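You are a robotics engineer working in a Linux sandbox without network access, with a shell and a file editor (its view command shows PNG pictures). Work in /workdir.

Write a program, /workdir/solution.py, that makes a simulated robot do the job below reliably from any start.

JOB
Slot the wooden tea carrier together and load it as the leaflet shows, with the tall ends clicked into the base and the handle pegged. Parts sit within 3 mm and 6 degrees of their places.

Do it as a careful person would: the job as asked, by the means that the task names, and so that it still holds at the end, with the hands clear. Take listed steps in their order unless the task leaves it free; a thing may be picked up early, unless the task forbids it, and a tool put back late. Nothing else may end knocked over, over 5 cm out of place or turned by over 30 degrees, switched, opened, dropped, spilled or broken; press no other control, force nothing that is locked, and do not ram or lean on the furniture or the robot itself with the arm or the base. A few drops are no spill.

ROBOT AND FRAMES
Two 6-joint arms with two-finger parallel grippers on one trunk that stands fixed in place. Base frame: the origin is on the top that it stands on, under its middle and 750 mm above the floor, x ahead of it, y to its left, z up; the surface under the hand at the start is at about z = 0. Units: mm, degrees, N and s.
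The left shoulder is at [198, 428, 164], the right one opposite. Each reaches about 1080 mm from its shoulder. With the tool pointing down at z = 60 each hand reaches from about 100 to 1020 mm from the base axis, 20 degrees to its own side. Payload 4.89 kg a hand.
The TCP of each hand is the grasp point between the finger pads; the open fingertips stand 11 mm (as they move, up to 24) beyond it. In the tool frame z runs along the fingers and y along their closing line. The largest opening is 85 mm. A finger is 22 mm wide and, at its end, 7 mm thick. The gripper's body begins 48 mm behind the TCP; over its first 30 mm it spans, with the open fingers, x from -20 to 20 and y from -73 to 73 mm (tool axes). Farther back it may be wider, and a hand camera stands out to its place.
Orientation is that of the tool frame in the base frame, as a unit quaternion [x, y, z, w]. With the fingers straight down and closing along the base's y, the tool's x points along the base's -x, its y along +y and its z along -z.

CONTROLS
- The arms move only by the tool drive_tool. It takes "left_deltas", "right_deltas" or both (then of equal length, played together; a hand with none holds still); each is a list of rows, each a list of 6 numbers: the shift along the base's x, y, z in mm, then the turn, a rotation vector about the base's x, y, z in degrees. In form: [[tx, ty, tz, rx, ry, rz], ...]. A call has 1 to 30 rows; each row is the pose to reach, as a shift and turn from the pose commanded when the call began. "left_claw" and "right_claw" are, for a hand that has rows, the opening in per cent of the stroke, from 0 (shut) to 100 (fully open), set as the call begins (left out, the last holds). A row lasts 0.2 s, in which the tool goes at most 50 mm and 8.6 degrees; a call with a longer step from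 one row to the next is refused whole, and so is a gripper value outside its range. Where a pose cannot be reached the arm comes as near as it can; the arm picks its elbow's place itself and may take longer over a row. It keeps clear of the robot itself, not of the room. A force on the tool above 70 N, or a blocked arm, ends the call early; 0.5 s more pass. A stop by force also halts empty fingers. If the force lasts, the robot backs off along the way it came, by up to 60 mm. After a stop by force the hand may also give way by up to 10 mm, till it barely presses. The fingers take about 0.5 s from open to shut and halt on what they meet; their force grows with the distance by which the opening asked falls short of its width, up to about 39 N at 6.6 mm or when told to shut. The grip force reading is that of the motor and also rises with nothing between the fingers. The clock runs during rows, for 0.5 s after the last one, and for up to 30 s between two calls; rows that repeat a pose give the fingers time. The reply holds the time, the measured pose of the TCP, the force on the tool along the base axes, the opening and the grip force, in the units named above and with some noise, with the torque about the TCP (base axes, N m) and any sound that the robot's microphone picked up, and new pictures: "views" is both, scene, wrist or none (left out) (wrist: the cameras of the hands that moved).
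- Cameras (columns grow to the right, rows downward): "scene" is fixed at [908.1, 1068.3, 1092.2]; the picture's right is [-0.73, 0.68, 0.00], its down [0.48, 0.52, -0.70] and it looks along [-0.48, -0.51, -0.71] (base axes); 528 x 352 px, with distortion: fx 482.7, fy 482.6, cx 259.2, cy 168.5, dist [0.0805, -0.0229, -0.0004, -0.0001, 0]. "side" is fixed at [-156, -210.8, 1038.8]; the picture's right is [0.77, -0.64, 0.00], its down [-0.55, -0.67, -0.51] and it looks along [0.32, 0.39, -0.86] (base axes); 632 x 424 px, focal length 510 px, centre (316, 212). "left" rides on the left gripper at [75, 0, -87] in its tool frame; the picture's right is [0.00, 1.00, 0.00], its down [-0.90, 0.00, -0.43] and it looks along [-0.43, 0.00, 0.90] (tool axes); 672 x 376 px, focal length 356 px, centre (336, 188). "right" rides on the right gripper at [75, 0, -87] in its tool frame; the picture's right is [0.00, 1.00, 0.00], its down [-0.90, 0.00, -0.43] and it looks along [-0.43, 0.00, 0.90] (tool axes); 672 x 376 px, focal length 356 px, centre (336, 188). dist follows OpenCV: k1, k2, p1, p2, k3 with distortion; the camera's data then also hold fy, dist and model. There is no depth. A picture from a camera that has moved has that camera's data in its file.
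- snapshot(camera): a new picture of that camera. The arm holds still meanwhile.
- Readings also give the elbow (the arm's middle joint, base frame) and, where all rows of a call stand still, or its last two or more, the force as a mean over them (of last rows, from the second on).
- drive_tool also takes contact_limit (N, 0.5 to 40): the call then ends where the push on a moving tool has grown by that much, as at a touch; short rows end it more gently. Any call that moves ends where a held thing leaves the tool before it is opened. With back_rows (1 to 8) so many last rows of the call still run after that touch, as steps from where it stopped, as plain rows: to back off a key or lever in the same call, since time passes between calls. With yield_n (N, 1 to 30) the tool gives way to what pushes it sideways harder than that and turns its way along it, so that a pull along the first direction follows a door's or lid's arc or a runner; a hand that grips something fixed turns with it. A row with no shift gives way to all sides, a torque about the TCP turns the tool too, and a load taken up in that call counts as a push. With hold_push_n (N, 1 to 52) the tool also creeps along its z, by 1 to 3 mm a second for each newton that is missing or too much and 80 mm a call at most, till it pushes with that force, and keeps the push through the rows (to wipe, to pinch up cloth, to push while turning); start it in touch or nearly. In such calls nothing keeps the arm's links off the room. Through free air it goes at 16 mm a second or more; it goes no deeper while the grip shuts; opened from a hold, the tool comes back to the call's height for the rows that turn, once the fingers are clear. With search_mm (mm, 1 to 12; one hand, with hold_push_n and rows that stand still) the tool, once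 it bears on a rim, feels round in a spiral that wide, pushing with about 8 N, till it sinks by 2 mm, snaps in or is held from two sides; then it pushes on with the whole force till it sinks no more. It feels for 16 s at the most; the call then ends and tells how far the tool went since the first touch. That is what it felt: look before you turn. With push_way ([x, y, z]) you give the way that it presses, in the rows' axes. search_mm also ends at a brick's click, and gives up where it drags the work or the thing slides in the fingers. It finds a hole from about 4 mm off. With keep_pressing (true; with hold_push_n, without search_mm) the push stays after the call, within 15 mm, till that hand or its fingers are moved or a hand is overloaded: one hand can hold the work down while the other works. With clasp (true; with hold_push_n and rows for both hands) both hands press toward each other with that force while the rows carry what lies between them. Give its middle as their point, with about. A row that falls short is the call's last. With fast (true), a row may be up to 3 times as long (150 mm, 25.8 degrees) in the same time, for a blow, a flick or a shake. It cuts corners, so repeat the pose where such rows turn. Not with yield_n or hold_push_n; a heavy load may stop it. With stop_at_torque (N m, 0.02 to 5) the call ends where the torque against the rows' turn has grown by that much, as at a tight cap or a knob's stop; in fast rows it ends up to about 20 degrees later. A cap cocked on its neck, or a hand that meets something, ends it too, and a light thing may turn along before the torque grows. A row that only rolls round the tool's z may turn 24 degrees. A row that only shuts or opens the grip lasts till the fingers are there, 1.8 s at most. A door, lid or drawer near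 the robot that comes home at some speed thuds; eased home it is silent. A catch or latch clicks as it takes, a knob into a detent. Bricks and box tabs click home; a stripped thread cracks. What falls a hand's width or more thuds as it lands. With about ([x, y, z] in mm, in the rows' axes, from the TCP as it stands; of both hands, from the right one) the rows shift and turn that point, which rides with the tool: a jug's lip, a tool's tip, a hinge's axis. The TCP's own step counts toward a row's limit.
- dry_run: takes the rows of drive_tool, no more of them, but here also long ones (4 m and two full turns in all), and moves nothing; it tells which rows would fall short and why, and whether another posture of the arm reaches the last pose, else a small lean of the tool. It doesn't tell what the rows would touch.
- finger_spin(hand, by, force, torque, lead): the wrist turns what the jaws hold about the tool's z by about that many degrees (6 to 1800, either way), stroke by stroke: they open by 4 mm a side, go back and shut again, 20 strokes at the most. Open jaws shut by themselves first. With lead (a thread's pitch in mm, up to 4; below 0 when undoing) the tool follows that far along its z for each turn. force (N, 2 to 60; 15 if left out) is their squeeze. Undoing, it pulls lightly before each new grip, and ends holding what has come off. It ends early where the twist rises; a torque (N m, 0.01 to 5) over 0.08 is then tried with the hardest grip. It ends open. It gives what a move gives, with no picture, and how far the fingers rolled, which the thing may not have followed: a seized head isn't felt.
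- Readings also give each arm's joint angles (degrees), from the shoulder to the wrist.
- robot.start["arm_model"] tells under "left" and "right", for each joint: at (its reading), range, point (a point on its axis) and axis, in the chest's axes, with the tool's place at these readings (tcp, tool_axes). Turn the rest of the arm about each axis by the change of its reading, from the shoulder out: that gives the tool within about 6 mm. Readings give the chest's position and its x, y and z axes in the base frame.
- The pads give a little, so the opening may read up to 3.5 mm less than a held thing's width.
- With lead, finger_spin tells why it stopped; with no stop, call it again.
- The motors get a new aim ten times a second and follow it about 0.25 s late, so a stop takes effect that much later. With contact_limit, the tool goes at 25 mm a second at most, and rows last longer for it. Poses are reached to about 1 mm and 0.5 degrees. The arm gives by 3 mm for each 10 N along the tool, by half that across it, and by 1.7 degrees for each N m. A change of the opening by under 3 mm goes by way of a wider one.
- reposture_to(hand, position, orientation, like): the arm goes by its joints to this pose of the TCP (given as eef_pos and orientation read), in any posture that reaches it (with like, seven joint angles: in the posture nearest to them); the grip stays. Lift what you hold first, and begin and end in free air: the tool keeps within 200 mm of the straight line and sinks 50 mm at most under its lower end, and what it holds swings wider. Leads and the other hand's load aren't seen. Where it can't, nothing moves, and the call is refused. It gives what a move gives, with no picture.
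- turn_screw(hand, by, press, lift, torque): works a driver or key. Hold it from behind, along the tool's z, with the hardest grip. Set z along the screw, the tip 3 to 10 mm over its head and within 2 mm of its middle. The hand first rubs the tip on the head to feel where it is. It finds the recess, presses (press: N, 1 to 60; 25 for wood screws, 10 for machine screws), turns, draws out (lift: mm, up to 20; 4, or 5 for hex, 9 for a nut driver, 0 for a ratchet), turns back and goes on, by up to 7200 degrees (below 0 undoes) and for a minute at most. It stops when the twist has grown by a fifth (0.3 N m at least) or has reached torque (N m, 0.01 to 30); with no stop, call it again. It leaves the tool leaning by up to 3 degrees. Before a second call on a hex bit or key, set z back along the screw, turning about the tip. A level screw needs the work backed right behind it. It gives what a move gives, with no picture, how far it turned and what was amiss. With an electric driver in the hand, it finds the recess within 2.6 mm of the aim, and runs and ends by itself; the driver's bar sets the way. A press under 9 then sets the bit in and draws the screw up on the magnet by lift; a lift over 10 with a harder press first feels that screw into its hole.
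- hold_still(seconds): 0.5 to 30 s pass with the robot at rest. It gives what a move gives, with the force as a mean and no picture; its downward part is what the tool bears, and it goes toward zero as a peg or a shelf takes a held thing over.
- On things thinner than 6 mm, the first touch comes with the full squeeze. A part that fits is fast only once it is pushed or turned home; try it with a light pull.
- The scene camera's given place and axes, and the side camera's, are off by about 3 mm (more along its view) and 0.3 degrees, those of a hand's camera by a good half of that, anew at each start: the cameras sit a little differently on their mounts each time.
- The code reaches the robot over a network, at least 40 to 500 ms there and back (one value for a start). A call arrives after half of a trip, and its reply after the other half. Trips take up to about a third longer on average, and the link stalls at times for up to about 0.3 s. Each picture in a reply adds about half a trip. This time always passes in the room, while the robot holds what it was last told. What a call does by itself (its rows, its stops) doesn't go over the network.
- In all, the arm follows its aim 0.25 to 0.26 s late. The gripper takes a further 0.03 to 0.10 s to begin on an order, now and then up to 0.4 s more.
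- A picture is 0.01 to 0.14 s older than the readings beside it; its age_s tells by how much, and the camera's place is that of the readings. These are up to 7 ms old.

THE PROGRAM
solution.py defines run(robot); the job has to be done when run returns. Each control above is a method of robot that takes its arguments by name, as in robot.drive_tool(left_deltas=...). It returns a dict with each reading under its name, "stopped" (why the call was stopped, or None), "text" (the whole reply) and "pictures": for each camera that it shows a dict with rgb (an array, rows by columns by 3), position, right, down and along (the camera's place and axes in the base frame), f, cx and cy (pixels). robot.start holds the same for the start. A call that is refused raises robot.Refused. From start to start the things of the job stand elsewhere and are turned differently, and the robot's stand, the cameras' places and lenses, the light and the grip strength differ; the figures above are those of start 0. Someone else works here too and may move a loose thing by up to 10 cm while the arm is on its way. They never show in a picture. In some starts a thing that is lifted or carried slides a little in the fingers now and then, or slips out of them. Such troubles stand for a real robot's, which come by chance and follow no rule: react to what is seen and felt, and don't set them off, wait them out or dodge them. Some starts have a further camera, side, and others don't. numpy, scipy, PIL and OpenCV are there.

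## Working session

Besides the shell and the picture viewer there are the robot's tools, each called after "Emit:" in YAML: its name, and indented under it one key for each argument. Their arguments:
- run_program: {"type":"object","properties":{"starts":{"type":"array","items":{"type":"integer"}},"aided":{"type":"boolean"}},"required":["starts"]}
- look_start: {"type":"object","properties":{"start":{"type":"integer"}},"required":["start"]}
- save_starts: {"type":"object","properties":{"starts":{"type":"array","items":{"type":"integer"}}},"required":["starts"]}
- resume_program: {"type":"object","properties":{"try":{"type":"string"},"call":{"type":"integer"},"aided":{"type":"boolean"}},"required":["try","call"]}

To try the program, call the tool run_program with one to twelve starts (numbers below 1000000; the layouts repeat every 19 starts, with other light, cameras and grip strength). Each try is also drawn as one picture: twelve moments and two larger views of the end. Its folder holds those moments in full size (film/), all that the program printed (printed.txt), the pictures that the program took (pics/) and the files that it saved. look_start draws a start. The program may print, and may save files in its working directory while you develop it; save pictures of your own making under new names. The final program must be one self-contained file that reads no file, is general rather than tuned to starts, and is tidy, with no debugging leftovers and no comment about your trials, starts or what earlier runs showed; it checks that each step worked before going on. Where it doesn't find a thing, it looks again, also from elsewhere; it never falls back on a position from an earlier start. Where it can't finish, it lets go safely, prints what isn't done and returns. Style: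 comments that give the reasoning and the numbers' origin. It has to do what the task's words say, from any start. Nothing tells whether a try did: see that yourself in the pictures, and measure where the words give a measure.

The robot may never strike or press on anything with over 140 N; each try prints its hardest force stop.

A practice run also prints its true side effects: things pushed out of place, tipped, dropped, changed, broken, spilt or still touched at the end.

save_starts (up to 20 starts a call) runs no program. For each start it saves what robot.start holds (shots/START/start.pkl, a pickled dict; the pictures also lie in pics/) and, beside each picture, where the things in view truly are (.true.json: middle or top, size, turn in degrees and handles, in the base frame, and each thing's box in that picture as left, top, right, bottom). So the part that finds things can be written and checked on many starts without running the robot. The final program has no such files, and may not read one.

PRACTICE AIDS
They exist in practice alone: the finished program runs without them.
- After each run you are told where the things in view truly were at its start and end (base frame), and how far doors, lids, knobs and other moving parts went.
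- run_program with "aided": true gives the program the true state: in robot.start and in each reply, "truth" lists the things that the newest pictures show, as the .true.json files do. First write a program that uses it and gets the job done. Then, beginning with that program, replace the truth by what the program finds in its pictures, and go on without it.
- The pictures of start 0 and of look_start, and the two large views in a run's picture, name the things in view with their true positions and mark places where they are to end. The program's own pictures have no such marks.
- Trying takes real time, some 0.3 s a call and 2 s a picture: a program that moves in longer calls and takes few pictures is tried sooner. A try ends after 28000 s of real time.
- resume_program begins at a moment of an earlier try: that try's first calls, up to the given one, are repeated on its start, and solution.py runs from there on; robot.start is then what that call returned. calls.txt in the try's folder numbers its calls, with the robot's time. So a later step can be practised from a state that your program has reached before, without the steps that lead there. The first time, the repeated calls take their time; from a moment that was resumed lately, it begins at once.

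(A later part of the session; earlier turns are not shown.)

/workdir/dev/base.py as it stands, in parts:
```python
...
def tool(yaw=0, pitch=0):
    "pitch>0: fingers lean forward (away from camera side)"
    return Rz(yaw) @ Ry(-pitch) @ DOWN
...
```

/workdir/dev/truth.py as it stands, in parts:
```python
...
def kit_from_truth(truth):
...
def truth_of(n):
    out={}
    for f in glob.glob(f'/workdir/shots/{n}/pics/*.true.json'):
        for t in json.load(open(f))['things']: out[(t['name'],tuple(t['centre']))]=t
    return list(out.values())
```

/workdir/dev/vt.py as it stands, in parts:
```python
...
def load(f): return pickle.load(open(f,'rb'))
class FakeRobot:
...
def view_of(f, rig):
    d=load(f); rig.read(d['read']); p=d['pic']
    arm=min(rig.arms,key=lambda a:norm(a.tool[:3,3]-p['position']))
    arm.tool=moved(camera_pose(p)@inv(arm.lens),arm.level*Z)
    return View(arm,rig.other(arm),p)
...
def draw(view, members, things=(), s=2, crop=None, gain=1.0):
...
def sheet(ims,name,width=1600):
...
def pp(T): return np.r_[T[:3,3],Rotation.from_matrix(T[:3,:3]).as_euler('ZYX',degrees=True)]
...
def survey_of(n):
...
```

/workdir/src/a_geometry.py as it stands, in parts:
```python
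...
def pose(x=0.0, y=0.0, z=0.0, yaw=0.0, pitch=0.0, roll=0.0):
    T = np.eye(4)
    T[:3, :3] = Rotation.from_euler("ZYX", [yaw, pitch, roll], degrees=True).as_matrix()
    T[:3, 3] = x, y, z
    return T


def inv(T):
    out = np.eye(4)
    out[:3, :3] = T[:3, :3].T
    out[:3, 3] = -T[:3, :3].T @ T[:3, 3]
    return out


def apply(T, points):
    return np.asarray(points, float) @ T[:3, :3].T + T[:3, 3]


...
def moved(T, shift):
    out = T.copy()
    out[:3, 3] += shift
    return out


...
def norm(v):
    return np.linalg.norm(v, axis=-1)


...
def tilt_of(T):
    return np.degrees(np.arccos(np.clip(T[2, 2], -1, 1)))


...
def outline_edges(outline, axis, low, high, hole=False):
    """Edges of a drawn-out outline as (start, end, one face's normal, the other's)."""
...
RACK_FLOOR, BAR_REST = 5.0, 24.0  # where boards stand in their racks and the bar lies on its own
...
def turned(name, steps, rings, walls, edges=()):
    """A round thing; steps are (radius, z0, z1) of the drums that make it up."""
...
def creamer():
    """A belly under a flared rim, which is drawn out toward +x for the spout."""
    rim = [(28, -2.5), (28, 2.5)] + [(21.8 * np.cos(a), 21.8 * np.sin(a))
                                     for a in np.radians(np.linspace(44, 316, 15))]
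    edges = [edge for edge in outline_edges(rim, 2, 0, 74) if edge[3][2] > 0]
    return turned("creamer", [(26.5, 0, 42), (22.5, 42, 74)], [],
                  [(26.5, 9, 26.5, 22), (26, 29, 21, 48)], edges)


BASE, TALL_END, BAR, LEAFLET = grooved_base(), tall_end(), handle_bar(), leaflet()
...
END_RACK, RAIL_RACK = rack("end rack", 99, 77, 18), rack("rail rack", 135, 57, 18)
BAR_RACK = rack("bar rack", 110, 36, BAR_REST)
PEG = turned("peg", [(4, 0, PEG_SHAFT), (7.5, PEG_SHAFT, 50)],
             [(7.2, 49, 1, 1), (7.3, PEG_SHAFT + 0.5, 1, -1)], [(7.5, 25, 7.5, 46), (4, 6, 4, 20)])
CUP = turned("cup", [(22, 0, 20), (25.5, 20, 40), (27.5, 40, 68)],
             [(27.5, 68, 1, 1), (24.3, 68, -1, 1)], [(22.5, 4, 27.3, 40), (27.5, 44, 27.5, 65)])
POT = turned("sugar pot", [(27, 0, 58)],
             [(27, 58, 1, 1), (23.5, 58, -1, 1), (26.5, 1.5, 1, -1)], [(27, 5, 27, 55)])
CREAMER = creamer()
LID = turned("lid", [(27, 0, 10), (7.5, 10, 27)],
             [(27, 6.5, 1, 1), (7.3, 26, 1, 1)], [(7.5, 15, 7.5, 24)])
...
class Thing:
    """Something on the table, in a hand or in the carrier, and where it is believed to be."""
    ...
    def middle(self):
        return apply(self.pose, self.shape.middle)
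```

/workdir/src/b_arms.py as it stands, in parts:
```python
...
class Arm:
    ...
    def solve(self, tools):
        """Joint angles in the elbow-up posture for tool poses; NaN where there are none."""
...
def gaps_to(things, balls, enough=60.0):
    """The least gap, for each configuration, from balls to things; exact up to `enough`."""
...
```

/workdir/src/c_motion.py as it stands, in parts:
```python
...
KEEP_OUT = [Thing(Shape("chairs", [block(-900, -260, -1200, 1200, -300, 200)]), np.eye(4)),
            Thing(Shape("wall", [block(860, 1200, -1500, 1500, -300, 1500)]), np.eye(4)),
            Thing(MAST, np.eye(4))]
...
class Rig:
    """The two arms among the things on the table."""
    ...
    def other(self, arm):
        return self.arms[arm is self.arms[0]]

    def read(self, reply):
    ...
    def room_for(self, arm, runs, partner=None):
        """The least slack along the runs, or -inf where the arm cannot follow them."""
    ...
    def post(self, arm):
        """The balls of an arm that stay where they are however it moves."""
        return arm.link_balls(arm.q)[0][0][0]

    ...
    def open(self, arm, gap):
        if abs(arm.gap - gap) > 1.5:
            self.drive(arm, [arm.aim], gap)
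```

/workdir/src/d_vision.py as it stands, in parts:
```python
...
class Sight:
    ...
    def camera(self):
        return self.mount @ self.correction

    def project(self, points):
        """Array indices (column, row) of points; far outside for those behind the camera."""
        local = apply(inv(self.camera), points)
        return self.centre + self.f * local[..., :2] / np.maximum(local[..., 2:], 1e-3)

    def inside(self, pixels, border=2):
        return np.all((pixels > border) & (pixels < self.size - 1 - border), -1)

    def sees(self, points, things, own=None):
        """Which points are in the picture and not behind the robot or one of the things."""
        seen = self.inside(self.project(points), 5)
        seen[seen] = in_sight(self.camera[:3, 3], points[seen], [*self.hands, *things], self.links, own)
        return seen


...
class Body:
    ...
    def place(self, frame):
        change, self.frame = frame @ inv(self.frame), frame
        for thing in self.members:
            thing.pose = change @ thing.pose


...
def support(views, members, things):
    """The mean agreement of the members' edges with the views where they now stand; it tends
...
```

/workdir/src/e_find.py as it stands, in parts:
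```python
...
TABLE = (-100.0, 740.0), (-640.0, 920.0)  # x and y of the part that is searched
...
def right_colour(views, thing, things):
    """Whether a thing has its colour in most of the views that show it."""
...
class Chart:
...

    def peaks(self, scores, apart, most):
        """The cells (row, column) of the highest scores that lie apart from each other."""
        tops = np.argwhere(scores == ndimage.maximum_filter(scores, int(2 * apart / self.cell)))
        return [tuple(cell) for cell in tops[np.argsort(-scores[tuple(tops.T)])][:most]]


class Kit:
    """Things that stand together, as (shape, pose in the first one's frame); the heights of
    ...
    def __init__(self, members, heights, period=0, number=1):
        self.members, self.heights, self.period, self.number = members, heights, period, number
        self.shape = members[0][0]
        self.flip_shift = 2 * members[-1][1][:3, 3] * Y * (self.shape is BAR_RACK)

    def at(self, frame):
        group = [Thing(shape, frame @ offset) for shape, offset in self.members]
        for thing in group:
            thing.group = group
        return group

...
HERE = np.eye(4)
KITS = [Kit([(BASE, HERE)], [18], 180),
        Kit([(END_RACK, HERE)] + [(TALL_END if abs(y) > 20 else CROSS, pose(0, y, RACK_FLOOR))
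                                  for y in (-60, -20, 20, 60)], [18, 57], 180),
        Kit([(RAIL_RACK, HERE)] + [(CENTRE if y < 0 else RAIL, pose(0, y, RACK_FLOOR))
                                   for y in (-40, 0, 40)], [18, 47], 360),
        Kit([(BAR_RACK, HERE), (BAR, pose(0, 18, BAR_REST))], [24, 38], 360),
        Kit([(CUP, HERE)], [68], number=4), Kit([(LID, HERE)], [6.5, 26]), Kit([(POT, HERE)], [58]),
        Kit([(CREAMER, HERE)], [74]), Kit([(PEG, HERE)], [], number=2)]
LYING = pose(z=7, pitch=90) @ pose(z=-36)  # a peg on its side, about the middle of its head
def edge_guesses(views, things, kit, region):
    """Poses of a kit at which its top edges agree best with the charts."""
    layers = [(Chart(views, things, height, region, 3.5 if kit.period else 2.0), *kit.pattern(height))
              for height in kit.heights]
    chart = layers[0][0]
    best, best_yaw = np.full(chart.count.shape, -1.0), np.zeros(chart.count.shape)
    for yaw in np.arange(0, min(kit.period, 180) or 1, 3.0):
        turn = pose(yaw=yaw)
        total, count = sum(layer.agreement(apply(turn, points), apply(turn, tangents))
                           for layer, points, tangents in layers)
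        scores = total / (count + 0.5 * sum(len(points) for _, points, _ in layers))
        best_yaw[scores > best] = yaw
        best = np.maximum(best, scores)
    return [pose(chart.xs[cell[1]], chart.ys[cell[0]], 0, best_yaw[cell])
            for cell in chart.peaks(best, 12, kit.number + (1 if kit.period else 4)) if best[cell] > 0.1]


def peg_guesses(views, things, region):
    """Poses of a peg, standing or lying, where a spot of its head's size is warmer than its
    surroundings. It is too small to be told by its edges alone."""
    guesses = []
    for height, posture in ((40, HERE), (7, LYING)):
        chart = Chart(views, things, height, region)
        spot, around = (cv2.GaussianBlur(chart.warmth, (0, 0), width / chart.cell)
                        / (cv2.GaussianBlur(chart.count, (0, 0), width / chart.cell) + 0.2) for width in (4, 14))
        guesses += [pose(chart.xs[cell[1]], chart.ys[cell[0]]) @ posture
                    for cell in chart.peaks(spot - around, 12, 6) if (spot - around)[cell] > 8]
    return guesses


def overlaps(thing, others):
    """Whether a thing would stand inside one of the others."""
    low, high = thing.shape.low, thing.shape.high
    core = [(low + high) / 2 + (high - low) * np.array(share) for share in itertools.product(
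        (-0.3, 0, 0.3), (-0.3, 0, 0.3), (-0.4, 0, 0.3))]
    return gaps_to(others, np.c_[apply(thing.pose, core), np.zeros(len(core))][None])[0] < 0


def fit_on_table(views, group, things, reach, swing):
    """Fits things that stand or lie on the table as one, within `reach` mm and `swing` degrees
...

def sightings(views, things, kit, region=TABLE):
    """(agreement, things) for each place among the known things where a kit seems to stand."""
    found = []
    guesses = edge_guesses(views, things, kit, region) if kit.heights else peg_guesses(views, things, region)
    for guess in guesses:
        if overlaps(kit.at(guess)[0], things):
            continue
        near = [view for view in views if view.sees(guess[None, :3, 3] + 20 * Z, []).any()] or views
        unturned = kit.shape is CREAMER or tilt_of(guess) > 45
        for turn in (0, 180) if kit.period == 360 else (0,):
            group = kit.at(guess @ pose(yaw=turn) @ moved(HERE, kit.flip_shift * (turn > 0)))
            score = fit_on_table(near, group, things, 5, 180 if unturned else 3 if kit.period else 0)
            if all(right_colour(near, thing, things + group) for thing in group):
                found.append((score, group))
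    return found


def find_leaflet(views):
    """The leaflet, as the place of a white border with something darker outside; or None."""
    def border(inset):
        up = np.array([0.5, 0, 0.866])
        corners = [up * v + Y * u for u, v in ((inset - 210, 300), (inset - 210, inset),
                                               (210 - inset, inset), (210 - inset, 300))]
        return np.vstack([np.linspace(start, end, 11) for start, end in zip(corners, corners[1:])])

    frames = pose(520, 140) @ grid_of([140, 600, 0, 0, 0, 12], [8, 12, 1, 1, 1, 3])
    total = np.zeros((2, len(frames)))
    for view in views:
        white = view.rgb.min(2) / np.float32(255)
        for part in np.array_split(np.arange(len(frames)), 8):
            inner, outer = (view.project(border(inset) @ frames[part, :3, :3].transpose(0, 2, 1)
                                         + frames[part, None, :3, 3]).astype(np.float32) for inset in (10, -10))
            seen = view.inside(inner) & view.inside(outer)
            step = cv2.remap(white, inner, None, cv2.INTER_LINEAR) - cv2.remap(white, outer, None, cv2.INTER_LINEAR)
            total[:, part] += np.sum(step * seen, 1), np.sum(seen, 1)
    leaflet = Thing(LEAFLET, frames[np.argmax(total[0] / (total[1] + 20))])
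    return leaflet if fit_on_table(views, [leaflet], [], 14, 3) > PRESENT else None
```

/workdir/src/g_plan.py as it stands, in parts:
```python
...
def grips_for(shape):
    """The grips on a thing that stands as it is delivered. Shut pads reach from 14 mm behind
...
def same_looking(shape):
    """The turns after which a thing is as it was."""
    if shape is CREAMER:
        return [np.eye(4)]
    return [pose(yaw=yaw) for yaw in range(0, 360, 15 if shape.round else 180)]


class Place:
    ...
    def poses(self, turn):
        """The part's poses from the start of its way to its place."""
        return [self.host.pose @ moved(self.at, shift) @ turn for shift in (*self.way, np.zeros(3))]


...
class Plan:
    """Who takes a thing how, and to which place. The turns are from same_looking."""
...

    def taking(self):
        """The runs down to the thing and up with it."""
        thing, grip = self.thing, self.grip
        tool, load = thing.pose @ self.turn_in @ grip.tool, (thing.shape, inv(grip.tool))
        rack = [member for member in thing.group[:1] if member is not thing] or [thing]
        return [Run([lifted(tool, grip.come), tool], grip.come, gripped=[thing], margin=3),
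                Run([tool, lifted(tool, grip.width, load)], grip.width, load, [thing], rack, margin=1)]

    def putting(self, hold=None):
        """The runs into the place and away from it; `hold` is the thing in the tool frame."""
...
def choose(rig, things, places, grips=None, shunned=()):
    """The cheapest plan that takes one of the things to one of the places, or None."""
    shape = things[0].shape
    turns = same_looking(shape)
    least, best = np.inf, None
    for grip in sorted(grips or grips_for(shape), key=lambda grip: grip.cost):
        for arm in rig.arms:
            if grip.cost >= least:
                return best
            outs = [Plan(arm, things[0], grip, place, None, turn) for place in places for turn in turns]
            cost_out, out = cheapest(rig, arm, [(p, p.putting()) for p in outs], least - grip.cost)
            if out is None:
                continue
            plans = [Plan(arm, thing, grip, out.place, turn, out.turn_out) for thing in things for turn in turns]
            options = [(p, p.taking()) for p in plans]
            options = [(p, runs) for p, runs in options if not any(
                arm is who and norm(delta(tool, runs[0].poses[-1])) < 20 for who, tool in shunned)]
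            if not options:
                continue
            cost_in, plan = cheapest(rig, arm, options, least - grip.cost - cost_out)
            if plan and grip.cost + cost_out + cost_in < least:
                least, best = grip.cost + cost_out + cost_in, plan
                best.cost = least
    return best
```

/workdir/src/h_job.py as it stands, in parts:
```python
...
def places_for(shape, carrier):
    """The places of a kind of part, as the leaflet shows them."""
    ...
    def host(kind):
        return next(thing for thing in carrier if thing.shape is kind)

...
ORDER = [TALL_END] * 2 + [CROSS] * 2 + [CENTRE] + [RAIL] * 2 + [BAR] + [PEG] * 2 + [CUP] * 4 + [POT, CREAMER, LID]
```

View /workdir/v/sv.png

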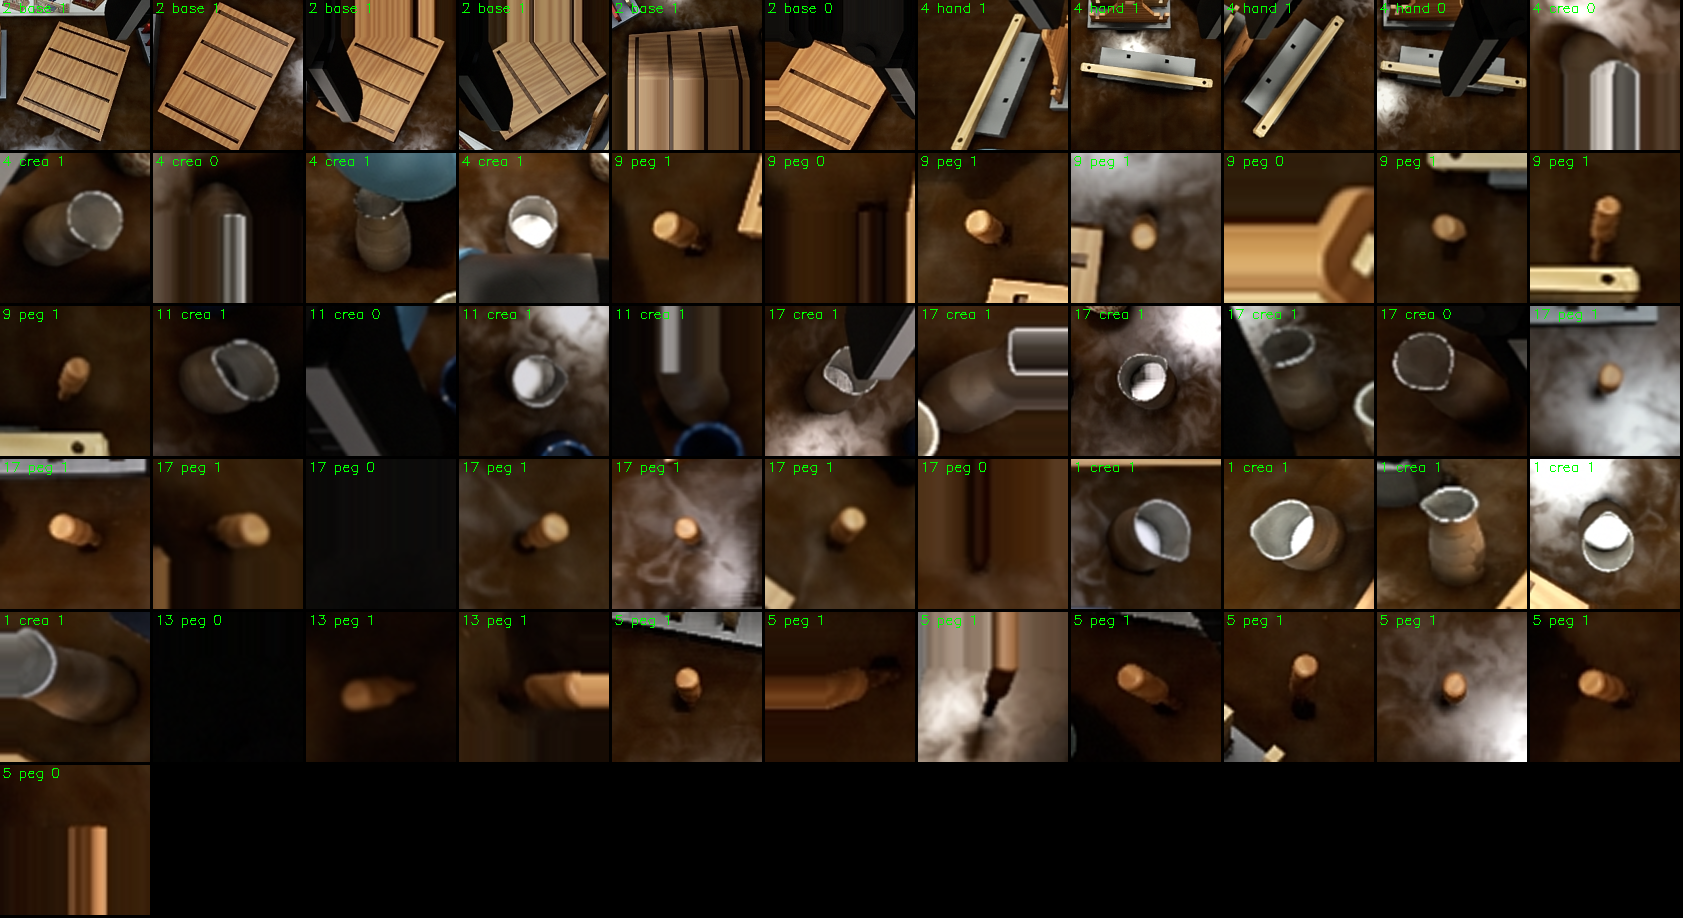

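```bash
cd /workdir; cat > /tmp/t2.py <<'EOF'
import warnings; warnings.simplefilter('ignore')
exec(open('/workdir/dev/vt.py').read())
for n,k in ((2,KITS[0]),(4,KITS[3])):
    rig,views=survey_of(n); th=kit_from_truth(truth_of(n)); L=find_leaflet(views); things=KEEP_OUT+[L]
    print([pp(t.pose) for t in th if t.shape is k.members[-1][0]])
    for g in edge_guesses(views,things,k,TABLE):
        G=k.at(g); print(pp(g),overlaps(G[0],things),fit_on_table(views,G,things,5,3),pp(G[-1].pose))
EOF
python3 /tmp/t2.py
```

```text
[array([323., 100.,   0., -25.,   0.,   0.])]
[323.5  98.5   0.  156.    0.    0. ] False 0.6053238515032838 [323.23  96.72  -0.   154.78   0.     0.  ]
[393.5  67.    0.  156.    0.    0. ] False 0.4425261228278493 [391.99  64.29  -0.   154.74   0.     0.  ]
[array([299., 561.,  24.,  -8.,   0.,   0.])]
[ 421.5 -227.     0.    90.     0.     0. ] False 0.36987540712963773 [ 405.93 -223.26   24.     89.55    0.      0.  ]
[ 484.5 -227.     0.    90.     0.     0. ] False 0.3047988828808192 [ 460.51 -222.97   24.     90.32    0.     -0.  ]
```

```bash
cd /workdir; python3 - <<'EOF'
s=open('src/e_find.py').read()
s=s.replace("        self.flip_shift = 2 * members[-1][1][:3, 3] * Y * (self.shape is BAR_RACK)\n","")
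s=s.replace('''        Kit([(BAR_RACK, HERE), (BAR, pose(0, 18, BAR_REST))], [24, 38], 360),
        Kit([(CUP, HERE)], [68], number=4), Kit([(LID, HERE)], [6.5, 26]), Kit([(POT, HERE)], [58]),
''','''        Kit([(BAR, pose(z=BAR_REST))], [38], 180), Kit([(BAR_RACK, HERE)], [24], 180),
        Kit([(CUP, HERE)], [68], number=4), Kit([(POT, HERE)], [58]), Kit([(LID, HERE)], [6.5, 26]),
''')
old=s[s.index("def sightings"):s.index("def find_leaflet")]
s=s.replace(old,'''def sightings(views, things, kit, region=TABLE):
    """(agreement, things) for the places among the known things where a kit seems to stand,
    the likeliest first."""
    found = []
    guesses = edge_guesses(views, things, kit, region) if kit.heights else peg_guesses(views, things, region)
    for guess in guesses:
        swing = 180 if kit.shape is CREAMER or tilt_of(guess) > 45 else 3 if kit.period else 0
        for turn in (0, 180) if kit.period == 360 else (0,):
            group = kit.at(guess @ pose(yaw=turn))
            if not overlaps(group[0], things):
                score = fit_on_table(views, group, things, 5, swing)
                if all(right_colour(views, thing, things + group) for thing in group):
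                    found.append((score, group))
    return sorted(found, key=lambda sighting: -sighting[0])


''')
s=s.replace("kit.number + (1 if kit.period else 4))","kit.number + (1 if kit.period else 3))")
open('src/e_find.py','w').write(s)
EOF
cat > /tmp/t.py <<'EOF'
import warnings; warnings.simplefilter('ignore')
exec(open('/workdir/dev/vt.py').read())
for n in map(int,sys.argv[1:]):
    rig,views=survey_of(n); th=kit_from_truth(truth_of(n))
    t=time.time(); L=find_leaflet(views)
    things=KEEP_OUT+([L] if L else []); out=[]; keep=[('leaflet',L.pose)]
    for k in KITS:
        for s,g in sightings(views,things,k):
            if overlaps(g[0],things): continue
            s=support(views,g,things)
            ok=s>.3 and sum(u.shape is k.shape for u in things)<k.number
            if ok: things=things+g; keep.append((k.shape.name,g[0].pose))
            tr=[u for u in th if u.shape is g[-1].shape]; e=min([norm(u.middle-g[-1].middle) for u in tr]+[999])
            if s>.2 and (not ok or e>5 or s<.5): out.append(f"{'' if ok else '('}{k.shape.name} {s:.2f} e{e:.0f}{'' if ok else ')'}"+(f" at{g[0].middle.round()}" if ok and e>5 else ''))
        if sum(u.shape is k.shape for u in things)<k.number: out.append('MISSING '+k.shape.name)
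    print(n,round(time.time()-t),'; '.join(out))
    pickle.dump(keep,open(f'/workdir/shots/{n}/found.pkl','wb'))
EOF
export OMP_NUM_THREADS=1 OPENBLAS_NUM_THREADS=1; (python3 /tmp/t.py 0 1 2 3 4 5 6 7 8 > /tmp/a.txt & python3 /tmp/t.py 9 10 11 12 13 14 15 16 17 18 > /tmp/b.txt; wait); cat /tmp/a.txt /tmp/b.txt
```

```text
0 14 end rack 0.49 e1; (cup 0.38 e157); (sugar pot 0.27 e816); MISSING creamer; peg 0.47 e1; peg 0.39 e1
1 13 end rack 0.35 e4; (cup 0.38 e175); creamer 0.42 e2; peg 0.47 e2; MISSING peg
2 15 (cup 0.37 e189); creamer 0.46 e2; MISSING peg
3 14 end rack 0.38 e2; (handle bar 0.28 e311); (cup 0.37 e463); peg 0.49 e394 at[ 84. 256.  25.]; peg 0.44 e4
4 15 lid 0.47 e2; MISSING creamer; peg 0.45 e1
5 14 end rack 0.38 e1; peg 0.45 e5 at[132. 226.  25.]; peg 0.35 e3
6 14 cup 0.78 e152 at[203. -69.  34.]; (cup 0.34 e111); peg 0.43 e0
7 14 (bar rack 0.27 e999); (cup 0.41 e240); creamer 0.47 e1
8 14 end rack 0.39 e3; (handle bar 0.28 e434); MISSING creamer; peg 0.37 e2
9 14 end rack 0.40 e2; rail rack 0.45 e1; (bar rack 0.38 e400); (cup 0.35 e94); (cup 0.34 e380); creamer 0.39 e2; MISSING peg
10 13 end rack 0.49 e1; (handle bar 0.34 e413); (cup 0.37 e142); lid 0.61 e999 at[ 65. 304.  13.]; creamer 0.43 e1
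11 14 (cup 0.37 e126); MISSING creamer
12 14 (cup 0.35 e112); lid 0.38 e5; peg 0.40 e1
13 15 end rack 0.41 e1; lid 0.50 e5 at[-49. 181.  14.]; creamer 0.49 e1; peg 0.57 e216 at[38. 69. 25.]; peg 0.34 e5 at[ -6. 285.  25.]
14 14 end rack 0.36 e4; (cup 0.44 e100); (cup 0.32 e196); (sugar pot 0.36 e286); creamer 0.41 e3; peg 0.47 e1; peg 0.32 e4
15 15 (cup 0.52 e134); peg 0.50 e365 at[101. 270.  25.]
16 15 cup 0.65 e6 at[  84. -294.   34.]; peg 0.41 e3; (peg 0.27 e616)
17 14 end rack 0.45 e2; (handle bar 0.31 e16); MISSING creamer; peg 0.43 e3; MISSING peg
18 14 end rack 0.40 e1; lid 0.46 e2; peg 0.32 e4
```

```bash
cd /workdir; cat > /tmp/t2.py <<'EOF'
import warnings; warnings.simplefilter('ignore')
exec(open('/workdir/dev/vt.py').read())
rig=Rig(FakeRobot(0)); th=kit_from_truth(truth_of(0))
V=[]
for f in sorted(glob.glob('runs/00[2-5]*/*.pkl')):
    try: V.append((f,view_of(f,rig)))
    except Exception as e: pass
ims=[]
for sh in (CREAMER,PEG,CUP,POT,LID):
    c=[]
    for t in th:
        if t.shape is sh:
            for f,v in V:
                if v.sees(t.middle[None],[]).all() and v.inside(v.project(t.middle),40): c.append((norm(v.camera[:3,3]-t.middle),f,v,t))
    c.sort(key=lambda a:a[0])
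    for d,f,v,t in c[:3]:
        u=Thing(sh,t.pose.copy()); s=fit_on_table([v],[u],[],5,20 if sh is CREAMER else 0)
        print(sh.name,f,round(d),round(s,2),pp(inv(t.pose)@u.pose)[[0,1,3]])
        k=max(2,int(d/v.f*300/(2*sh.radius)))
        ims.append(draw(v,[u],s=k,crop=8,gain=1.4))
sheet(ims,'sv',1800)
EOF
python3 /tmp/t2.py
```

```text
creamer runs/004_start0/creamer_top.pkl 251 0.7 [ 2.43 -1.95  3.74]
creamer runs/004_start0/creamer_pre.pkl 269 0.66 [ 0.3   3.43 -1.45]
creamer runs/004_start0/creamer_held.pkl 308 0.66 [-0.64  2.86 -2.61]
peg runs/004_start0/peg.pkl 230 0.49 [-0.37  0.41  0.  ]
peg runs/002_start0/base1.pkl 344 0.64 [0.02 2.76 0.  ]
peg runs/005_start0/cal_left12.pkl 372 0.47 [ 0.5  -0.79  0.  ]
cup runs/003_start0/groove1.pkl 178 0.79 [-2.33  3.11 -0.  ]
cup runs/004_start0/cup_pre.pkl 186 0.7 [-0.7  -2.63  0.  ]
cup runs/005_start0/cal_left15.pkl 305 0.82 [ 0.11 -1.16  0.  ]
sugar pot runs/004_start0/pot_pre.pkl 179 0.55 [-1.76  3.2   0.  ]
sugar pot runs/004_start0/pot.pkl 190 0.5 [4.53 3.2  0.  ]
sugar pot runs/004_start0/pot_held.pkl 321 0.18 [-2.9   4.48  0.  ]
lid runs/004_start0/peg.pkl 262 0.64 [ 2.4  -2.48 -0.  ]
lid runs/004_start0/own0.pkl 575 0.6 [-0.87 -4.93 -0.  ]
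lid runs/004_start0/own10.pkl 575 0.6 [-0.9  -4.96 -0.  ]
```

View /workdir/v/sv.png

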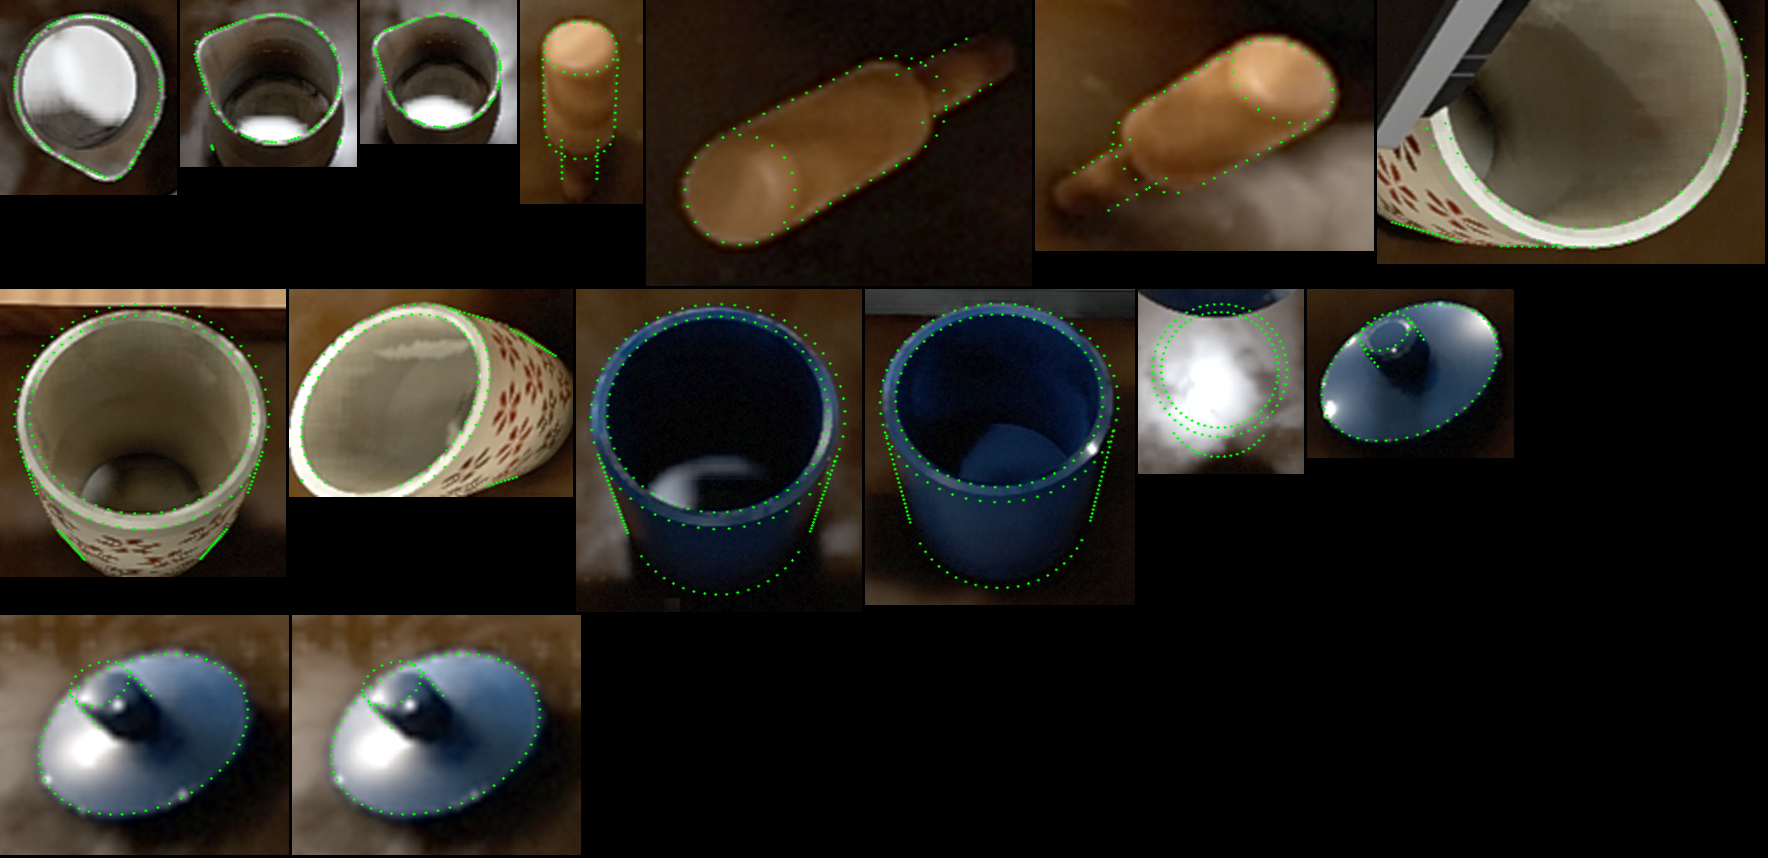

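```bash
cd /workdir; python3 - <<'EOF'
s=open('src/a_geometry.py').read()
old=s[s.index('    rim = [(28, -2.5)'):s.index('    return turned("creamer"')]
s=s.replace(old,'''    edges = []
    for side in (-1, 1):  # the rim shows as a bright line with two edges
        rim = [(28 + side, -2.5), (28 + side, 2.5)] + [
            (21.6 + 1.2 * side) * np.array([np.cos(a), np.sin(a)]) for a in np.radians(np.linspace(44, 316, 15))]
        edges += [edge for edge in outline_edges(rim, 2, 0, 74, hole=side < 0) if edge[3][2] > 0]
''')
open('src/a_geometry.py','w').write(s)
EOF
cat > /tmp/t2.py <<'EOF'
import warnings; warnings.simplefilter('ignore')
exec(open('/workdir/dev/vt.py').read())
KN={k.shape.name:k for k in KITS}
for n in (1,2,9,17):
    rig,views=survey_of(n); th=kit_from_truth(truth_of(n))
    things=list(KEEP_OUT)
    for name,T in load(f'shots/{n}/found.pkl'):
        if name=='leaflet': things.append(Thing(LEAFLET,T))
        elif name!='peg': things+=KN[name].at(T)
    print(n,[t.middle.round() for t in th if t.shape is PEG])
    for g in peg_guesses(views,things,TABLE):
        G=KITS[-1].at(g); o=overlaps(G[0],things); s=fit_on_table(views,G,things,5,180 if tilt_of(g)>45 else 0)
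        print('   ',G[0].middle.round(),o,round(s,2),right_colour(views,G[0],things))
EOF
python3 /tmp/t2.py
```

```text
1 [array([ 97., 280.,  25.]), array([483., 101.,  25.])]
    [ 405. -483.   25.] True 0.1 False
    [ 451. -478.   25.] True 0.1 False
    [434. 323.  25.] True -0.3 False
    [404. 323.  25.] True -0.4 False
    [ 420. -326.   25.] True 0.19 False
    [485. 100.  25.] False 0.47 True
    [ 397. -191.    7.] True 0.27 False
    [ 397. -167.    7.] True 0.35 False
    [ 398. -106.    7.] True 0.45 False
    [396.  25.   7.] True 0.32 False
    [559. 336.   7.] False 0.01 True
    [395.  13.   7.] True 0.31 False
2 [array([496., 349.,  25.])]
    [317. 547.  25.] True -0.01 False
    [377. 556.  25.] True -0.06 True
    [430. 562.  25.] True -0.09 True
    [496. 347.  25.] False 0.57 True
    [270. 534.  25.] True 0.07 True
    [ 408. -142.   25.] True 0.15 False
    [535. 360.   7.] False 0.01 True
    [455. 577.   7.] True 0.17 False
    [514. 311.   7.] False 0.08 True
    [191. 537.   7.] False 0.19 True
    [128. 334.   7.] False 0.07 True
    [187. 330.   7.] False 0.13 True
9 [array([166., 220.,  25.]), array([473., 575.,  25.])]
    [ 398. -327.   25.] True 0.12 False
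    [ 412. -207.   25.] True 0.14 False
    [460. -96.  25.] True 0.14 False
    [414. -96.  25.] True 0.01 False
    [ 438. -332.   25.] True 0.22 False
    [471. 575.  25.] False 0.57 True
    [  -0. -580.    7.] False 0.09 True
    [  44. -572.    7.] False 0.07 True
    [490. 572.   7.] False 0.21 True
    [474. 592.   7.] False 0.09 True
    [478. 600.   7.] False 0.13 True
    [233. 537.   7.] False 0.03 True
17 [array([135., 204.,  25.]), array([129.,  33.,  25.])]
    [359. 190.  25.] True -0.01 False
    [135. 201.  25.] False 0.43 True
    [ 426. -166.   25.] True 0.22 False
    [ 428. -284.   25.] True 0.11 False
    [392. 412.  25.] True -0.06 False
    [356. 231.  25.] True 0.11 False
    [138. 209.   7.] False 0.16 True
    [496. 401.   7.] True 0.14 True
    [240. 420.   7.] False 0.24 True
    [119. 209.   7.] False 0.13 True
    [107.  44.   7.] False 0.13 True
    [  82. -238.    7.] False -0.05 True
```

```bash
cd /workdir; python3 - <<'EOF'
s=open('src/e_find.py').read()
s=s.replace('''    def peaks(self, scores, apart, most):
        """The cells (row, column) of the highest scores that lie apart from each other."""
        tops = np.argwhere(scores == ndimage.maximum_filter(scores, int(2 * apart / self.cell)))
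        return [tuple(cell) for cell in tops[np.argsort(-scores[tuple(tops.T)])][:most]]
''','''    def peaks(self, scores, least, yaws=0):
        """Poses on the table where the scores are highest for 12 mm around, the best first."""
        tops = (scores == ndimage.maximum_filter(scores, int(24 / self.cell))) & (scores > least)
        rows, columns = np.argwhere(tops)[np.argsort(-scores[tops])[:80]].T
        yaws = np.broadcast_to(yaws, scores.shape)[rows, columns]
        return [pose(x, y, 0, yaw) for x, y, yaw in zip(self.xs[columns], self.ys[rows], yaws)]
''')
s=s.replace('''    return [pose(chart.xs[cell[1]], chart.ys[cell[0]], 0, best_yaw[cell])
            for cell in chart.peaks(best, 12, kit.number + (1 if kit.period else 3)) if best[cell] > 0.1]
''','''    return [chart.peaks(best, 0.1, best_yaw)]
''')
s=s.replace('''"""Poses of a kit at which its top edges agree best with the charts."""''','''"""A list, in a list, of the poses at which a kit's top edges agree best with the charts."""''')
s=s.replace('''        guesses += [pose(chart.xs[cell[1]], chart.ys[cell[0]]) @ posture
                    for cell in chart.peaks(spot - around, 12, 6) if (spot - around)[cell] > 8]
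''','''        guesses.append([at @ posture for at in chart.peaks((spot - around) * (chart.count > 0), 6)])
''')
s=s.replace('''"""Poses of a peg, standing or lying, where a spot of its head's size is warmer than its
    surroundings.''','''"""Lists of poses of a standing and of a lying peg, where a spot of its head's size is warmer
    than its surroundings.''')
old=s[s.index("    guesses = edge_guesses(views"):s.index("    return sorted(found")]
s=s.replace(old,'''    for guesses in edge_guesses(views, things, kit, region) if kit.heights else peg_guesses(views, things, region):
        free = (guess for guess in guesses if not overlaps(kit.at(guess)[0], things))
        for guess in itertools.islice(free, kit.number + (1 if kit.period else 3)):
            swing = 180 if kit.shape is CREAMER or tilt_of(guess) > 45 else 3 if kit.period else 0
            for turn in (0, 180) if kit.period == 360 else (0,):
                group = kit.at(guess @ pose(yaw=turn))
                score = fit_on_table(views, group, things, 5, swing)
                if all(right_colour(views, thing, things + group) for thing in group):
                    found.append((score, group))
''')
s=s.replace("    return gaps_to(others, np.c_[apply(thing.pose, core), np.zeros(len(core))][None])[0] < 0","    return gaps_to(others, np.c_[apply(thing.pose, core), np.ones(len(core))][None])[0] < 0")
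open('src/e_find.py','w').write(s)
EOF
sed -i 's/and e>5 else/and e>5 else/; s/if s>.2 and (not ok or e>5 or s<.5)/if ok and k.shape is CREAMER and tr: out.append(f"yaw{wrap(yaw_of(g[0].pose)-yaw_of(tr[0].pose)):.0f}")\n            if s>.3 and (not ok or e>6 or s<.42)/' /tmp/t.py
export OMP_NUM_THREADS=1 OPENBLAS_NUM_THREADS=1; (python3 /tmp/t.py 0 1 2 3 4 5 6 7 8 > /tmp/a.txt & python3 /tmp/t.py 9 10 11 12 13 14 15 16 17 18 > /tmp/b.txt; wait); cat /tmp/a.txt /tmp/b.txt
```

```text
0 16 (bar rack 0.38 e999); (cup 0.38 e157); yaw4; creamer 0.41 e3; (creamer 0.36 e337); peg 0.39 e1
1 16 end rack 0.35 e4; (cup 0.38 e175); yaw3; (creamer 0.33 e470); peg 0.32 e3
2 16 (cup 0.37 e189); yaw2; peg 0.35 e336 at[162. 319.  25.]
3 16 end rack 0.38 e2; (cup 0.37 e463); yaw69; (creamer 0.42 e510); peg 0.49 e394 at[ 84. 256.  25.]
4 16 yaw-3; (creamer 0.30 e561)
5 16 end rack 0.38 e1; yaw-0; (creamer 0.31 e999); peg 0.35 e3
6 16 cup 0.78 e152 at[203. -69.  34.]; (cup 0.34 e111); yaw3
7 15 (cup 0.41 e240); yaw-2; (creamer 0.41 e213)
8 15 end rack 0.39 e3; yaw-2; peg 0.37 e2
9 16 end rack 0.40 e2; (bar rack 0.38 e400); (cup 0.35 e94); (cup 0.34 e380); yaw-48; creamer 0.43 e443 at[ -80. -544.   37.]; (creamer 0.39 e2); peg 0.42 e3
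10 15 (handle bar 0.34 e413); (bar rack 0.36 e999); (cup 0.37 e142); (cup 0.31 e463); lid 0.61 e999 at[ 65. 304.  13.]; yaw4
11 15 (bar rack 0.45 e395); (cup 0.37 e126); (sugar pot 0.34 e579); (sugar pot 0.30 e558); yaw-4; (creamer 0.34 e200)
12 15 (cup 0.35 e112); lid 0.38 e5; yaw2; (creamer 0.37 e679); peg 0.40 e1
13 16 end rack 0.41 e1; (bar rack 0.54 e945); yaw2; peg 0.57 e216 at[38. 69. 25.]; peg 0.34 e5 at[ -6. 285.  25.]
14 15 end rack 0.36 e4; (cup 0.44 e100); (cup 0.32 e196); (sugar pot 0.36 e286); yaw-5; peg 0.32 e4
15 16 (cup 0.52 e134); (cup 0.37 e354); yaw1; peg 0.50 e365 at[101. 270.  25.]
16 15 yaw5; (creamer 0.31 e507); peg 0.41 e3
17 16 (handle bar 0.31 e16); yaw-0; peg 0.36 e1
18 15 end rack 0.40 e1; (bar rack 0.30 e476); yaw-158; peg 0.32 e4
```

```bash
cd /workdir; cat >> dev/vt.py <<'EOF'
def layout(n):
    "the things of a layout, from the survey's finds"
    KN={k.shape.name:k for k in KITS}; things=[]
    for name,T in load(f'/workdir/shots/{n}/found.pkl'):
        if name=='creamer': T=[t for t in kit_from_truth(truth_of(n)) if t.shape is CREAMER][0].pose
        things+=[Thing(LEAFLET,T)] if name=='leaflet' else KN[name].at(T)
    return things
EOF
python3 - <<'EOF'
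s=open('/workdir/src/g_plan.py').read()
s=s.replace('''    def taking(self):''','''    def taking(self, things):''')
s=s.replace('''        rack = [member for member in thing.group[:1] if member is not thing] or [thing]
''','''        rack = [thing] + [other for other in things if other.shape in (END_RACK, RAIL_RACK, BAR_RACK)
                          and norm(other.middle - thing.middle) < 100 and not thing.shape.round]
''')
s=s.replace("p.taking()","p.taking(rig.things)")
open('/workdir/src/g_plan.py','w').write(s)
EOF
cat > dev/p1.py <<'EOF'
import warnings; warnings.simplefilter('ignore')
exec(open('/workdir/dev/vt.py').read())
for n in map(int,sys.argv[1:]):
    rig=Rig(FakeRobot(n)); rig.things=layout(n)
    for a in rig.arms: a.tool=moved(a.tool,(420-a.tool[2,3])*Z); a.q=a.solve(a.tool)[0]
    base=next(t for t in rig.things if t.shape is BASE); carrier=base.group; out=[]; t0=time.time()
    for sh in ORDER:
        t=time.time()
        loose=[u for u in rig.things if u.shape is sh and u not in carrier]
        places=[p for p in places_for(sh,carrier) if not any(u.shape is sh and norm(u.middle-apply(p.host.pose@p.at,sh.middle))<20 for u in carrier)]
        p=choose(rig,loose,places)
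        if p is None:
            ok_in=any(rig.room_for(a,Plan(a,u,g,None,tn).taking(rig.things),rig.post(rig.other(a)))>=0 for a in rig.arms for u in loose for g in grips_for(sh) for tn in same_looking(sh))
            ok_out=any(rig.room_for(a,Plan(a,loose[0],g,pl,None,tn).putting(),rig.post(rig.other(a)))>=0 for a in rig.arms for pl in places for g in grips_for(sh) for tn in same_looking(sh))
            out.append(f'{sh.name.upper()}:NONE(in {ok_in:d} out {ok_out:d})'); u=loose[0]; u.pose=places[0].poses(np.eye(4))[-1]
        else:
            u=p.thing; u.pose=p.place.poses(p.turn_out)[-1]; out.append(f'{sh.name[:4]}:{p.arm.name[0]}{p.cost:.0f}')
        if len(u.group)>1: u.group.remove(u)
        carrier.append(u); u.group=carrier
    print(n,pp(base.pose)[[0,1,3]].round(),f'{time.time()-t0:.0f}s',' '.join(out),flush=True)
EOF
export OMP_NUM_THREADS=1 OPENBLAS_NUM_THREADS=1; (timeout 560 python3 dev/p1.py 0 1 2 3 4 5 6 7 8 > /tmp/a.txt 2>&1 & timeout 560 python3 dev/p1.py 9 10 11 12 13 14 15 16 17 18 > /tmp/b.txt 2>&1; wait); cat /tmp/a.txt /tmp/b.txt
```

```text
0 [302. 193.  89.] 57s tall:l5 tall:l6 cros:l26 cros:l27 cent:r19 side:r18 side:r19 hand:l8 peg:l16 peg:r19 cup:r11 cup:r11 cup:r11 cup:r12 suga:r37 crea:l9 lid:l23
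1 [303. -86.  90.] 50s tall:l3 tall:l4 cros:l24 cros:l25 cent:l18 side:r18 side:r19 hand:r8 peg:l15 peg:r17 cup:l10 cup:l10 cup:l11 cup:r12 suga:r38 CREAMER:NONE(in 1 out 1) lid:l5
2 [323.  97. 155.] 57s tall:l4 tall:l4 cros:r24 cros:r24 cent:l18 side:l18 side:l18 hand:l23 peg:l15 peg:r16 cup:r10 cup:l12 cup:l12 cup:l23 suga:l38 crea:l8 lid:r5
3 [314.  89.  92.] 49s tall:r2 tall:l5 cros:r23 cros:r23 cent:r18 side:r18 side:r18 hand:l8 peg:l16 peg:r15 cup:r10 cup:r11 cup:r11 cup:r11 suga:r37 crea:r5 lid:r4
4 [325. 106. 103.] 58s tall:l4 tall:l4 cros:r25 cros:r25 cent:l18 side:l18 side:l18 hand:l7 peg:l15 peg:r16 cup:l11 cup:l12 cup:l12 cup:r22 suga:r36 crea:l7 lid:r5
5 [339. -10.  82.] 56s tall:l3 tall:l3 cros:l24 cros:l25 cent:l18 side:l18 side:l18 hand:l8 peg:l16 peg:r16 cup:l10 cup:l11 cup:l11 cup:l11 suga:l54 crea:r6 lid:r14
6 [377. -11.  88.] 54s tall:l3 tall:l3 cros:l24 cros:l24 cent:l18 side:l18 side:l18 hand:l8 peg:l15 peg:l16 cup:l10 cup:l11 cup:l11 cup:l11 suga:r37 crea:l31 lid:r5
7 [296. 186.  89.] 48s tall:l5 tall:l6 cros:l26 cros:l27 cent:r19 side:r18 side:r18 hand:l9 peg:l16 peg:l18 cup:r10 cup:r10 cup:r10 cup:r11 suga:r38 crea:l8 lid:r4
8 [181. 213. 178.] 55s tall:l3 tall:l9 cros:l24 cros:l24 cent:r18 side:r17 side:r18 HANDLE BAR:NONE(in 1 out 0) peg:r15 PEG:NONE(in 0 out 1) cup:r10 cup:r10 cup:r11 cup:r11 suga:r37 CREAMER:NONE(in 0 out 1) lid:r4
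9 [290.  81. 174.] 54s tall:l3 tall:l4 cros:r24 cros:l25 cent:l18 side:r18 side:l18 hand:l9 peg:l16 peg:r17 cup:l12 cup:r11 cup:r11 cup:r12 suga:r38 crea:r6 lid:r5
10 [296. 198.  90.] 59s tall:l5 tall:l6 cros:l26 cros:l27 cent:r18 side:r18 side:r18 hand:l8 peg:l16 peg:l17 cup:r10 cup:r11 cup:r10 cup:r30 suga:r36 crea:l8 LID:NONE(in 0 out 1)
11 [179. 144.  98.] 56s tall:l5 tall:r4 cros:r25 cros:r31 cent:r18 side:r18 side:r18 HANDLE BAR:NONE(in 0 out 1) peg:l16 PEG:NONE(in 0 out 1) cup:r11 cup:r12 cup:r13 cup:r12 suga:r37 crea:l11 lid:r5
12 [349. 214.  96.] 46s tall:l5 tall:l6 cros:l27 cros:l27 cent:r18 side:r18 side:r18 hand:l8 peg:r15 peg:l17 cup:r10 cup:r10 cup:r10 cup:r11 suga:r37 crea:r5 lid:l8
13 [263.  51.  11.] 64s tall:l3 tall:l3 cros:l24 cros:l24 cent:l18 side:l18 side:l18 HANDLE BAR:NONE(in 1 out 0) peg:r16 PEG:NONE(in 0 out 1) cup:l11 cup:l11 cup:l11 cup:r21 suga:l38 crea:l6 lid:l5
14 [253. 159. 172.] 56s tall:r3 tall:l4 cros:r24 cros:l25 cent:r18 side:r18 side:r18 hand:l10 peg:r15 peg:r16 cup:r11 cup:r12 cup:r12 cup:r12 suga:r36 crea:l7 lid:l12
15 [294. 201.  90.] 54s tall:l5 tall:l6 cros:l26 cros:l27 cent:r18 side:r18 side:r18 hand:l9 peg:r16 peg:r18 cup:r10 cup:r11 cup:r11 cup:r13 suga:r36 CREAMER:NONE(in 1 out 1) lid:l6
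16 [303. 202. 176.] 59s tall:r4 tall:l9 cros:r25 cros:l27 cent:l18 side:l18 side:r19 hand:l10 peg:l15 peg:r16 cup:l11 cup:r11 cup:l12 cup:l25 suga:l38 crea:r6 lid:l6
17 [341.   7.  22.] 55s tall:l3 tall:l3 cros:l24 cros:l24 cent:l18 side:l18 side:l18 hand:r22 peg:l16 peg:l17 cup:l11 cup:l11 cup:r11 cup:l11 SUGAR POT:NONE(in 0 out 1) crea:r11 lid:l5
18 [294. 147.  90.] 54s tall:l3 tall:l4 cros:r24 cros:l25 cent:l18 side:l18 side:l18 hand:l7 peg:l15 peg:r16 cup:l11 cup:r11 cup:l12 cup:l11 suga:r36 crea:l8 lid:r4
```

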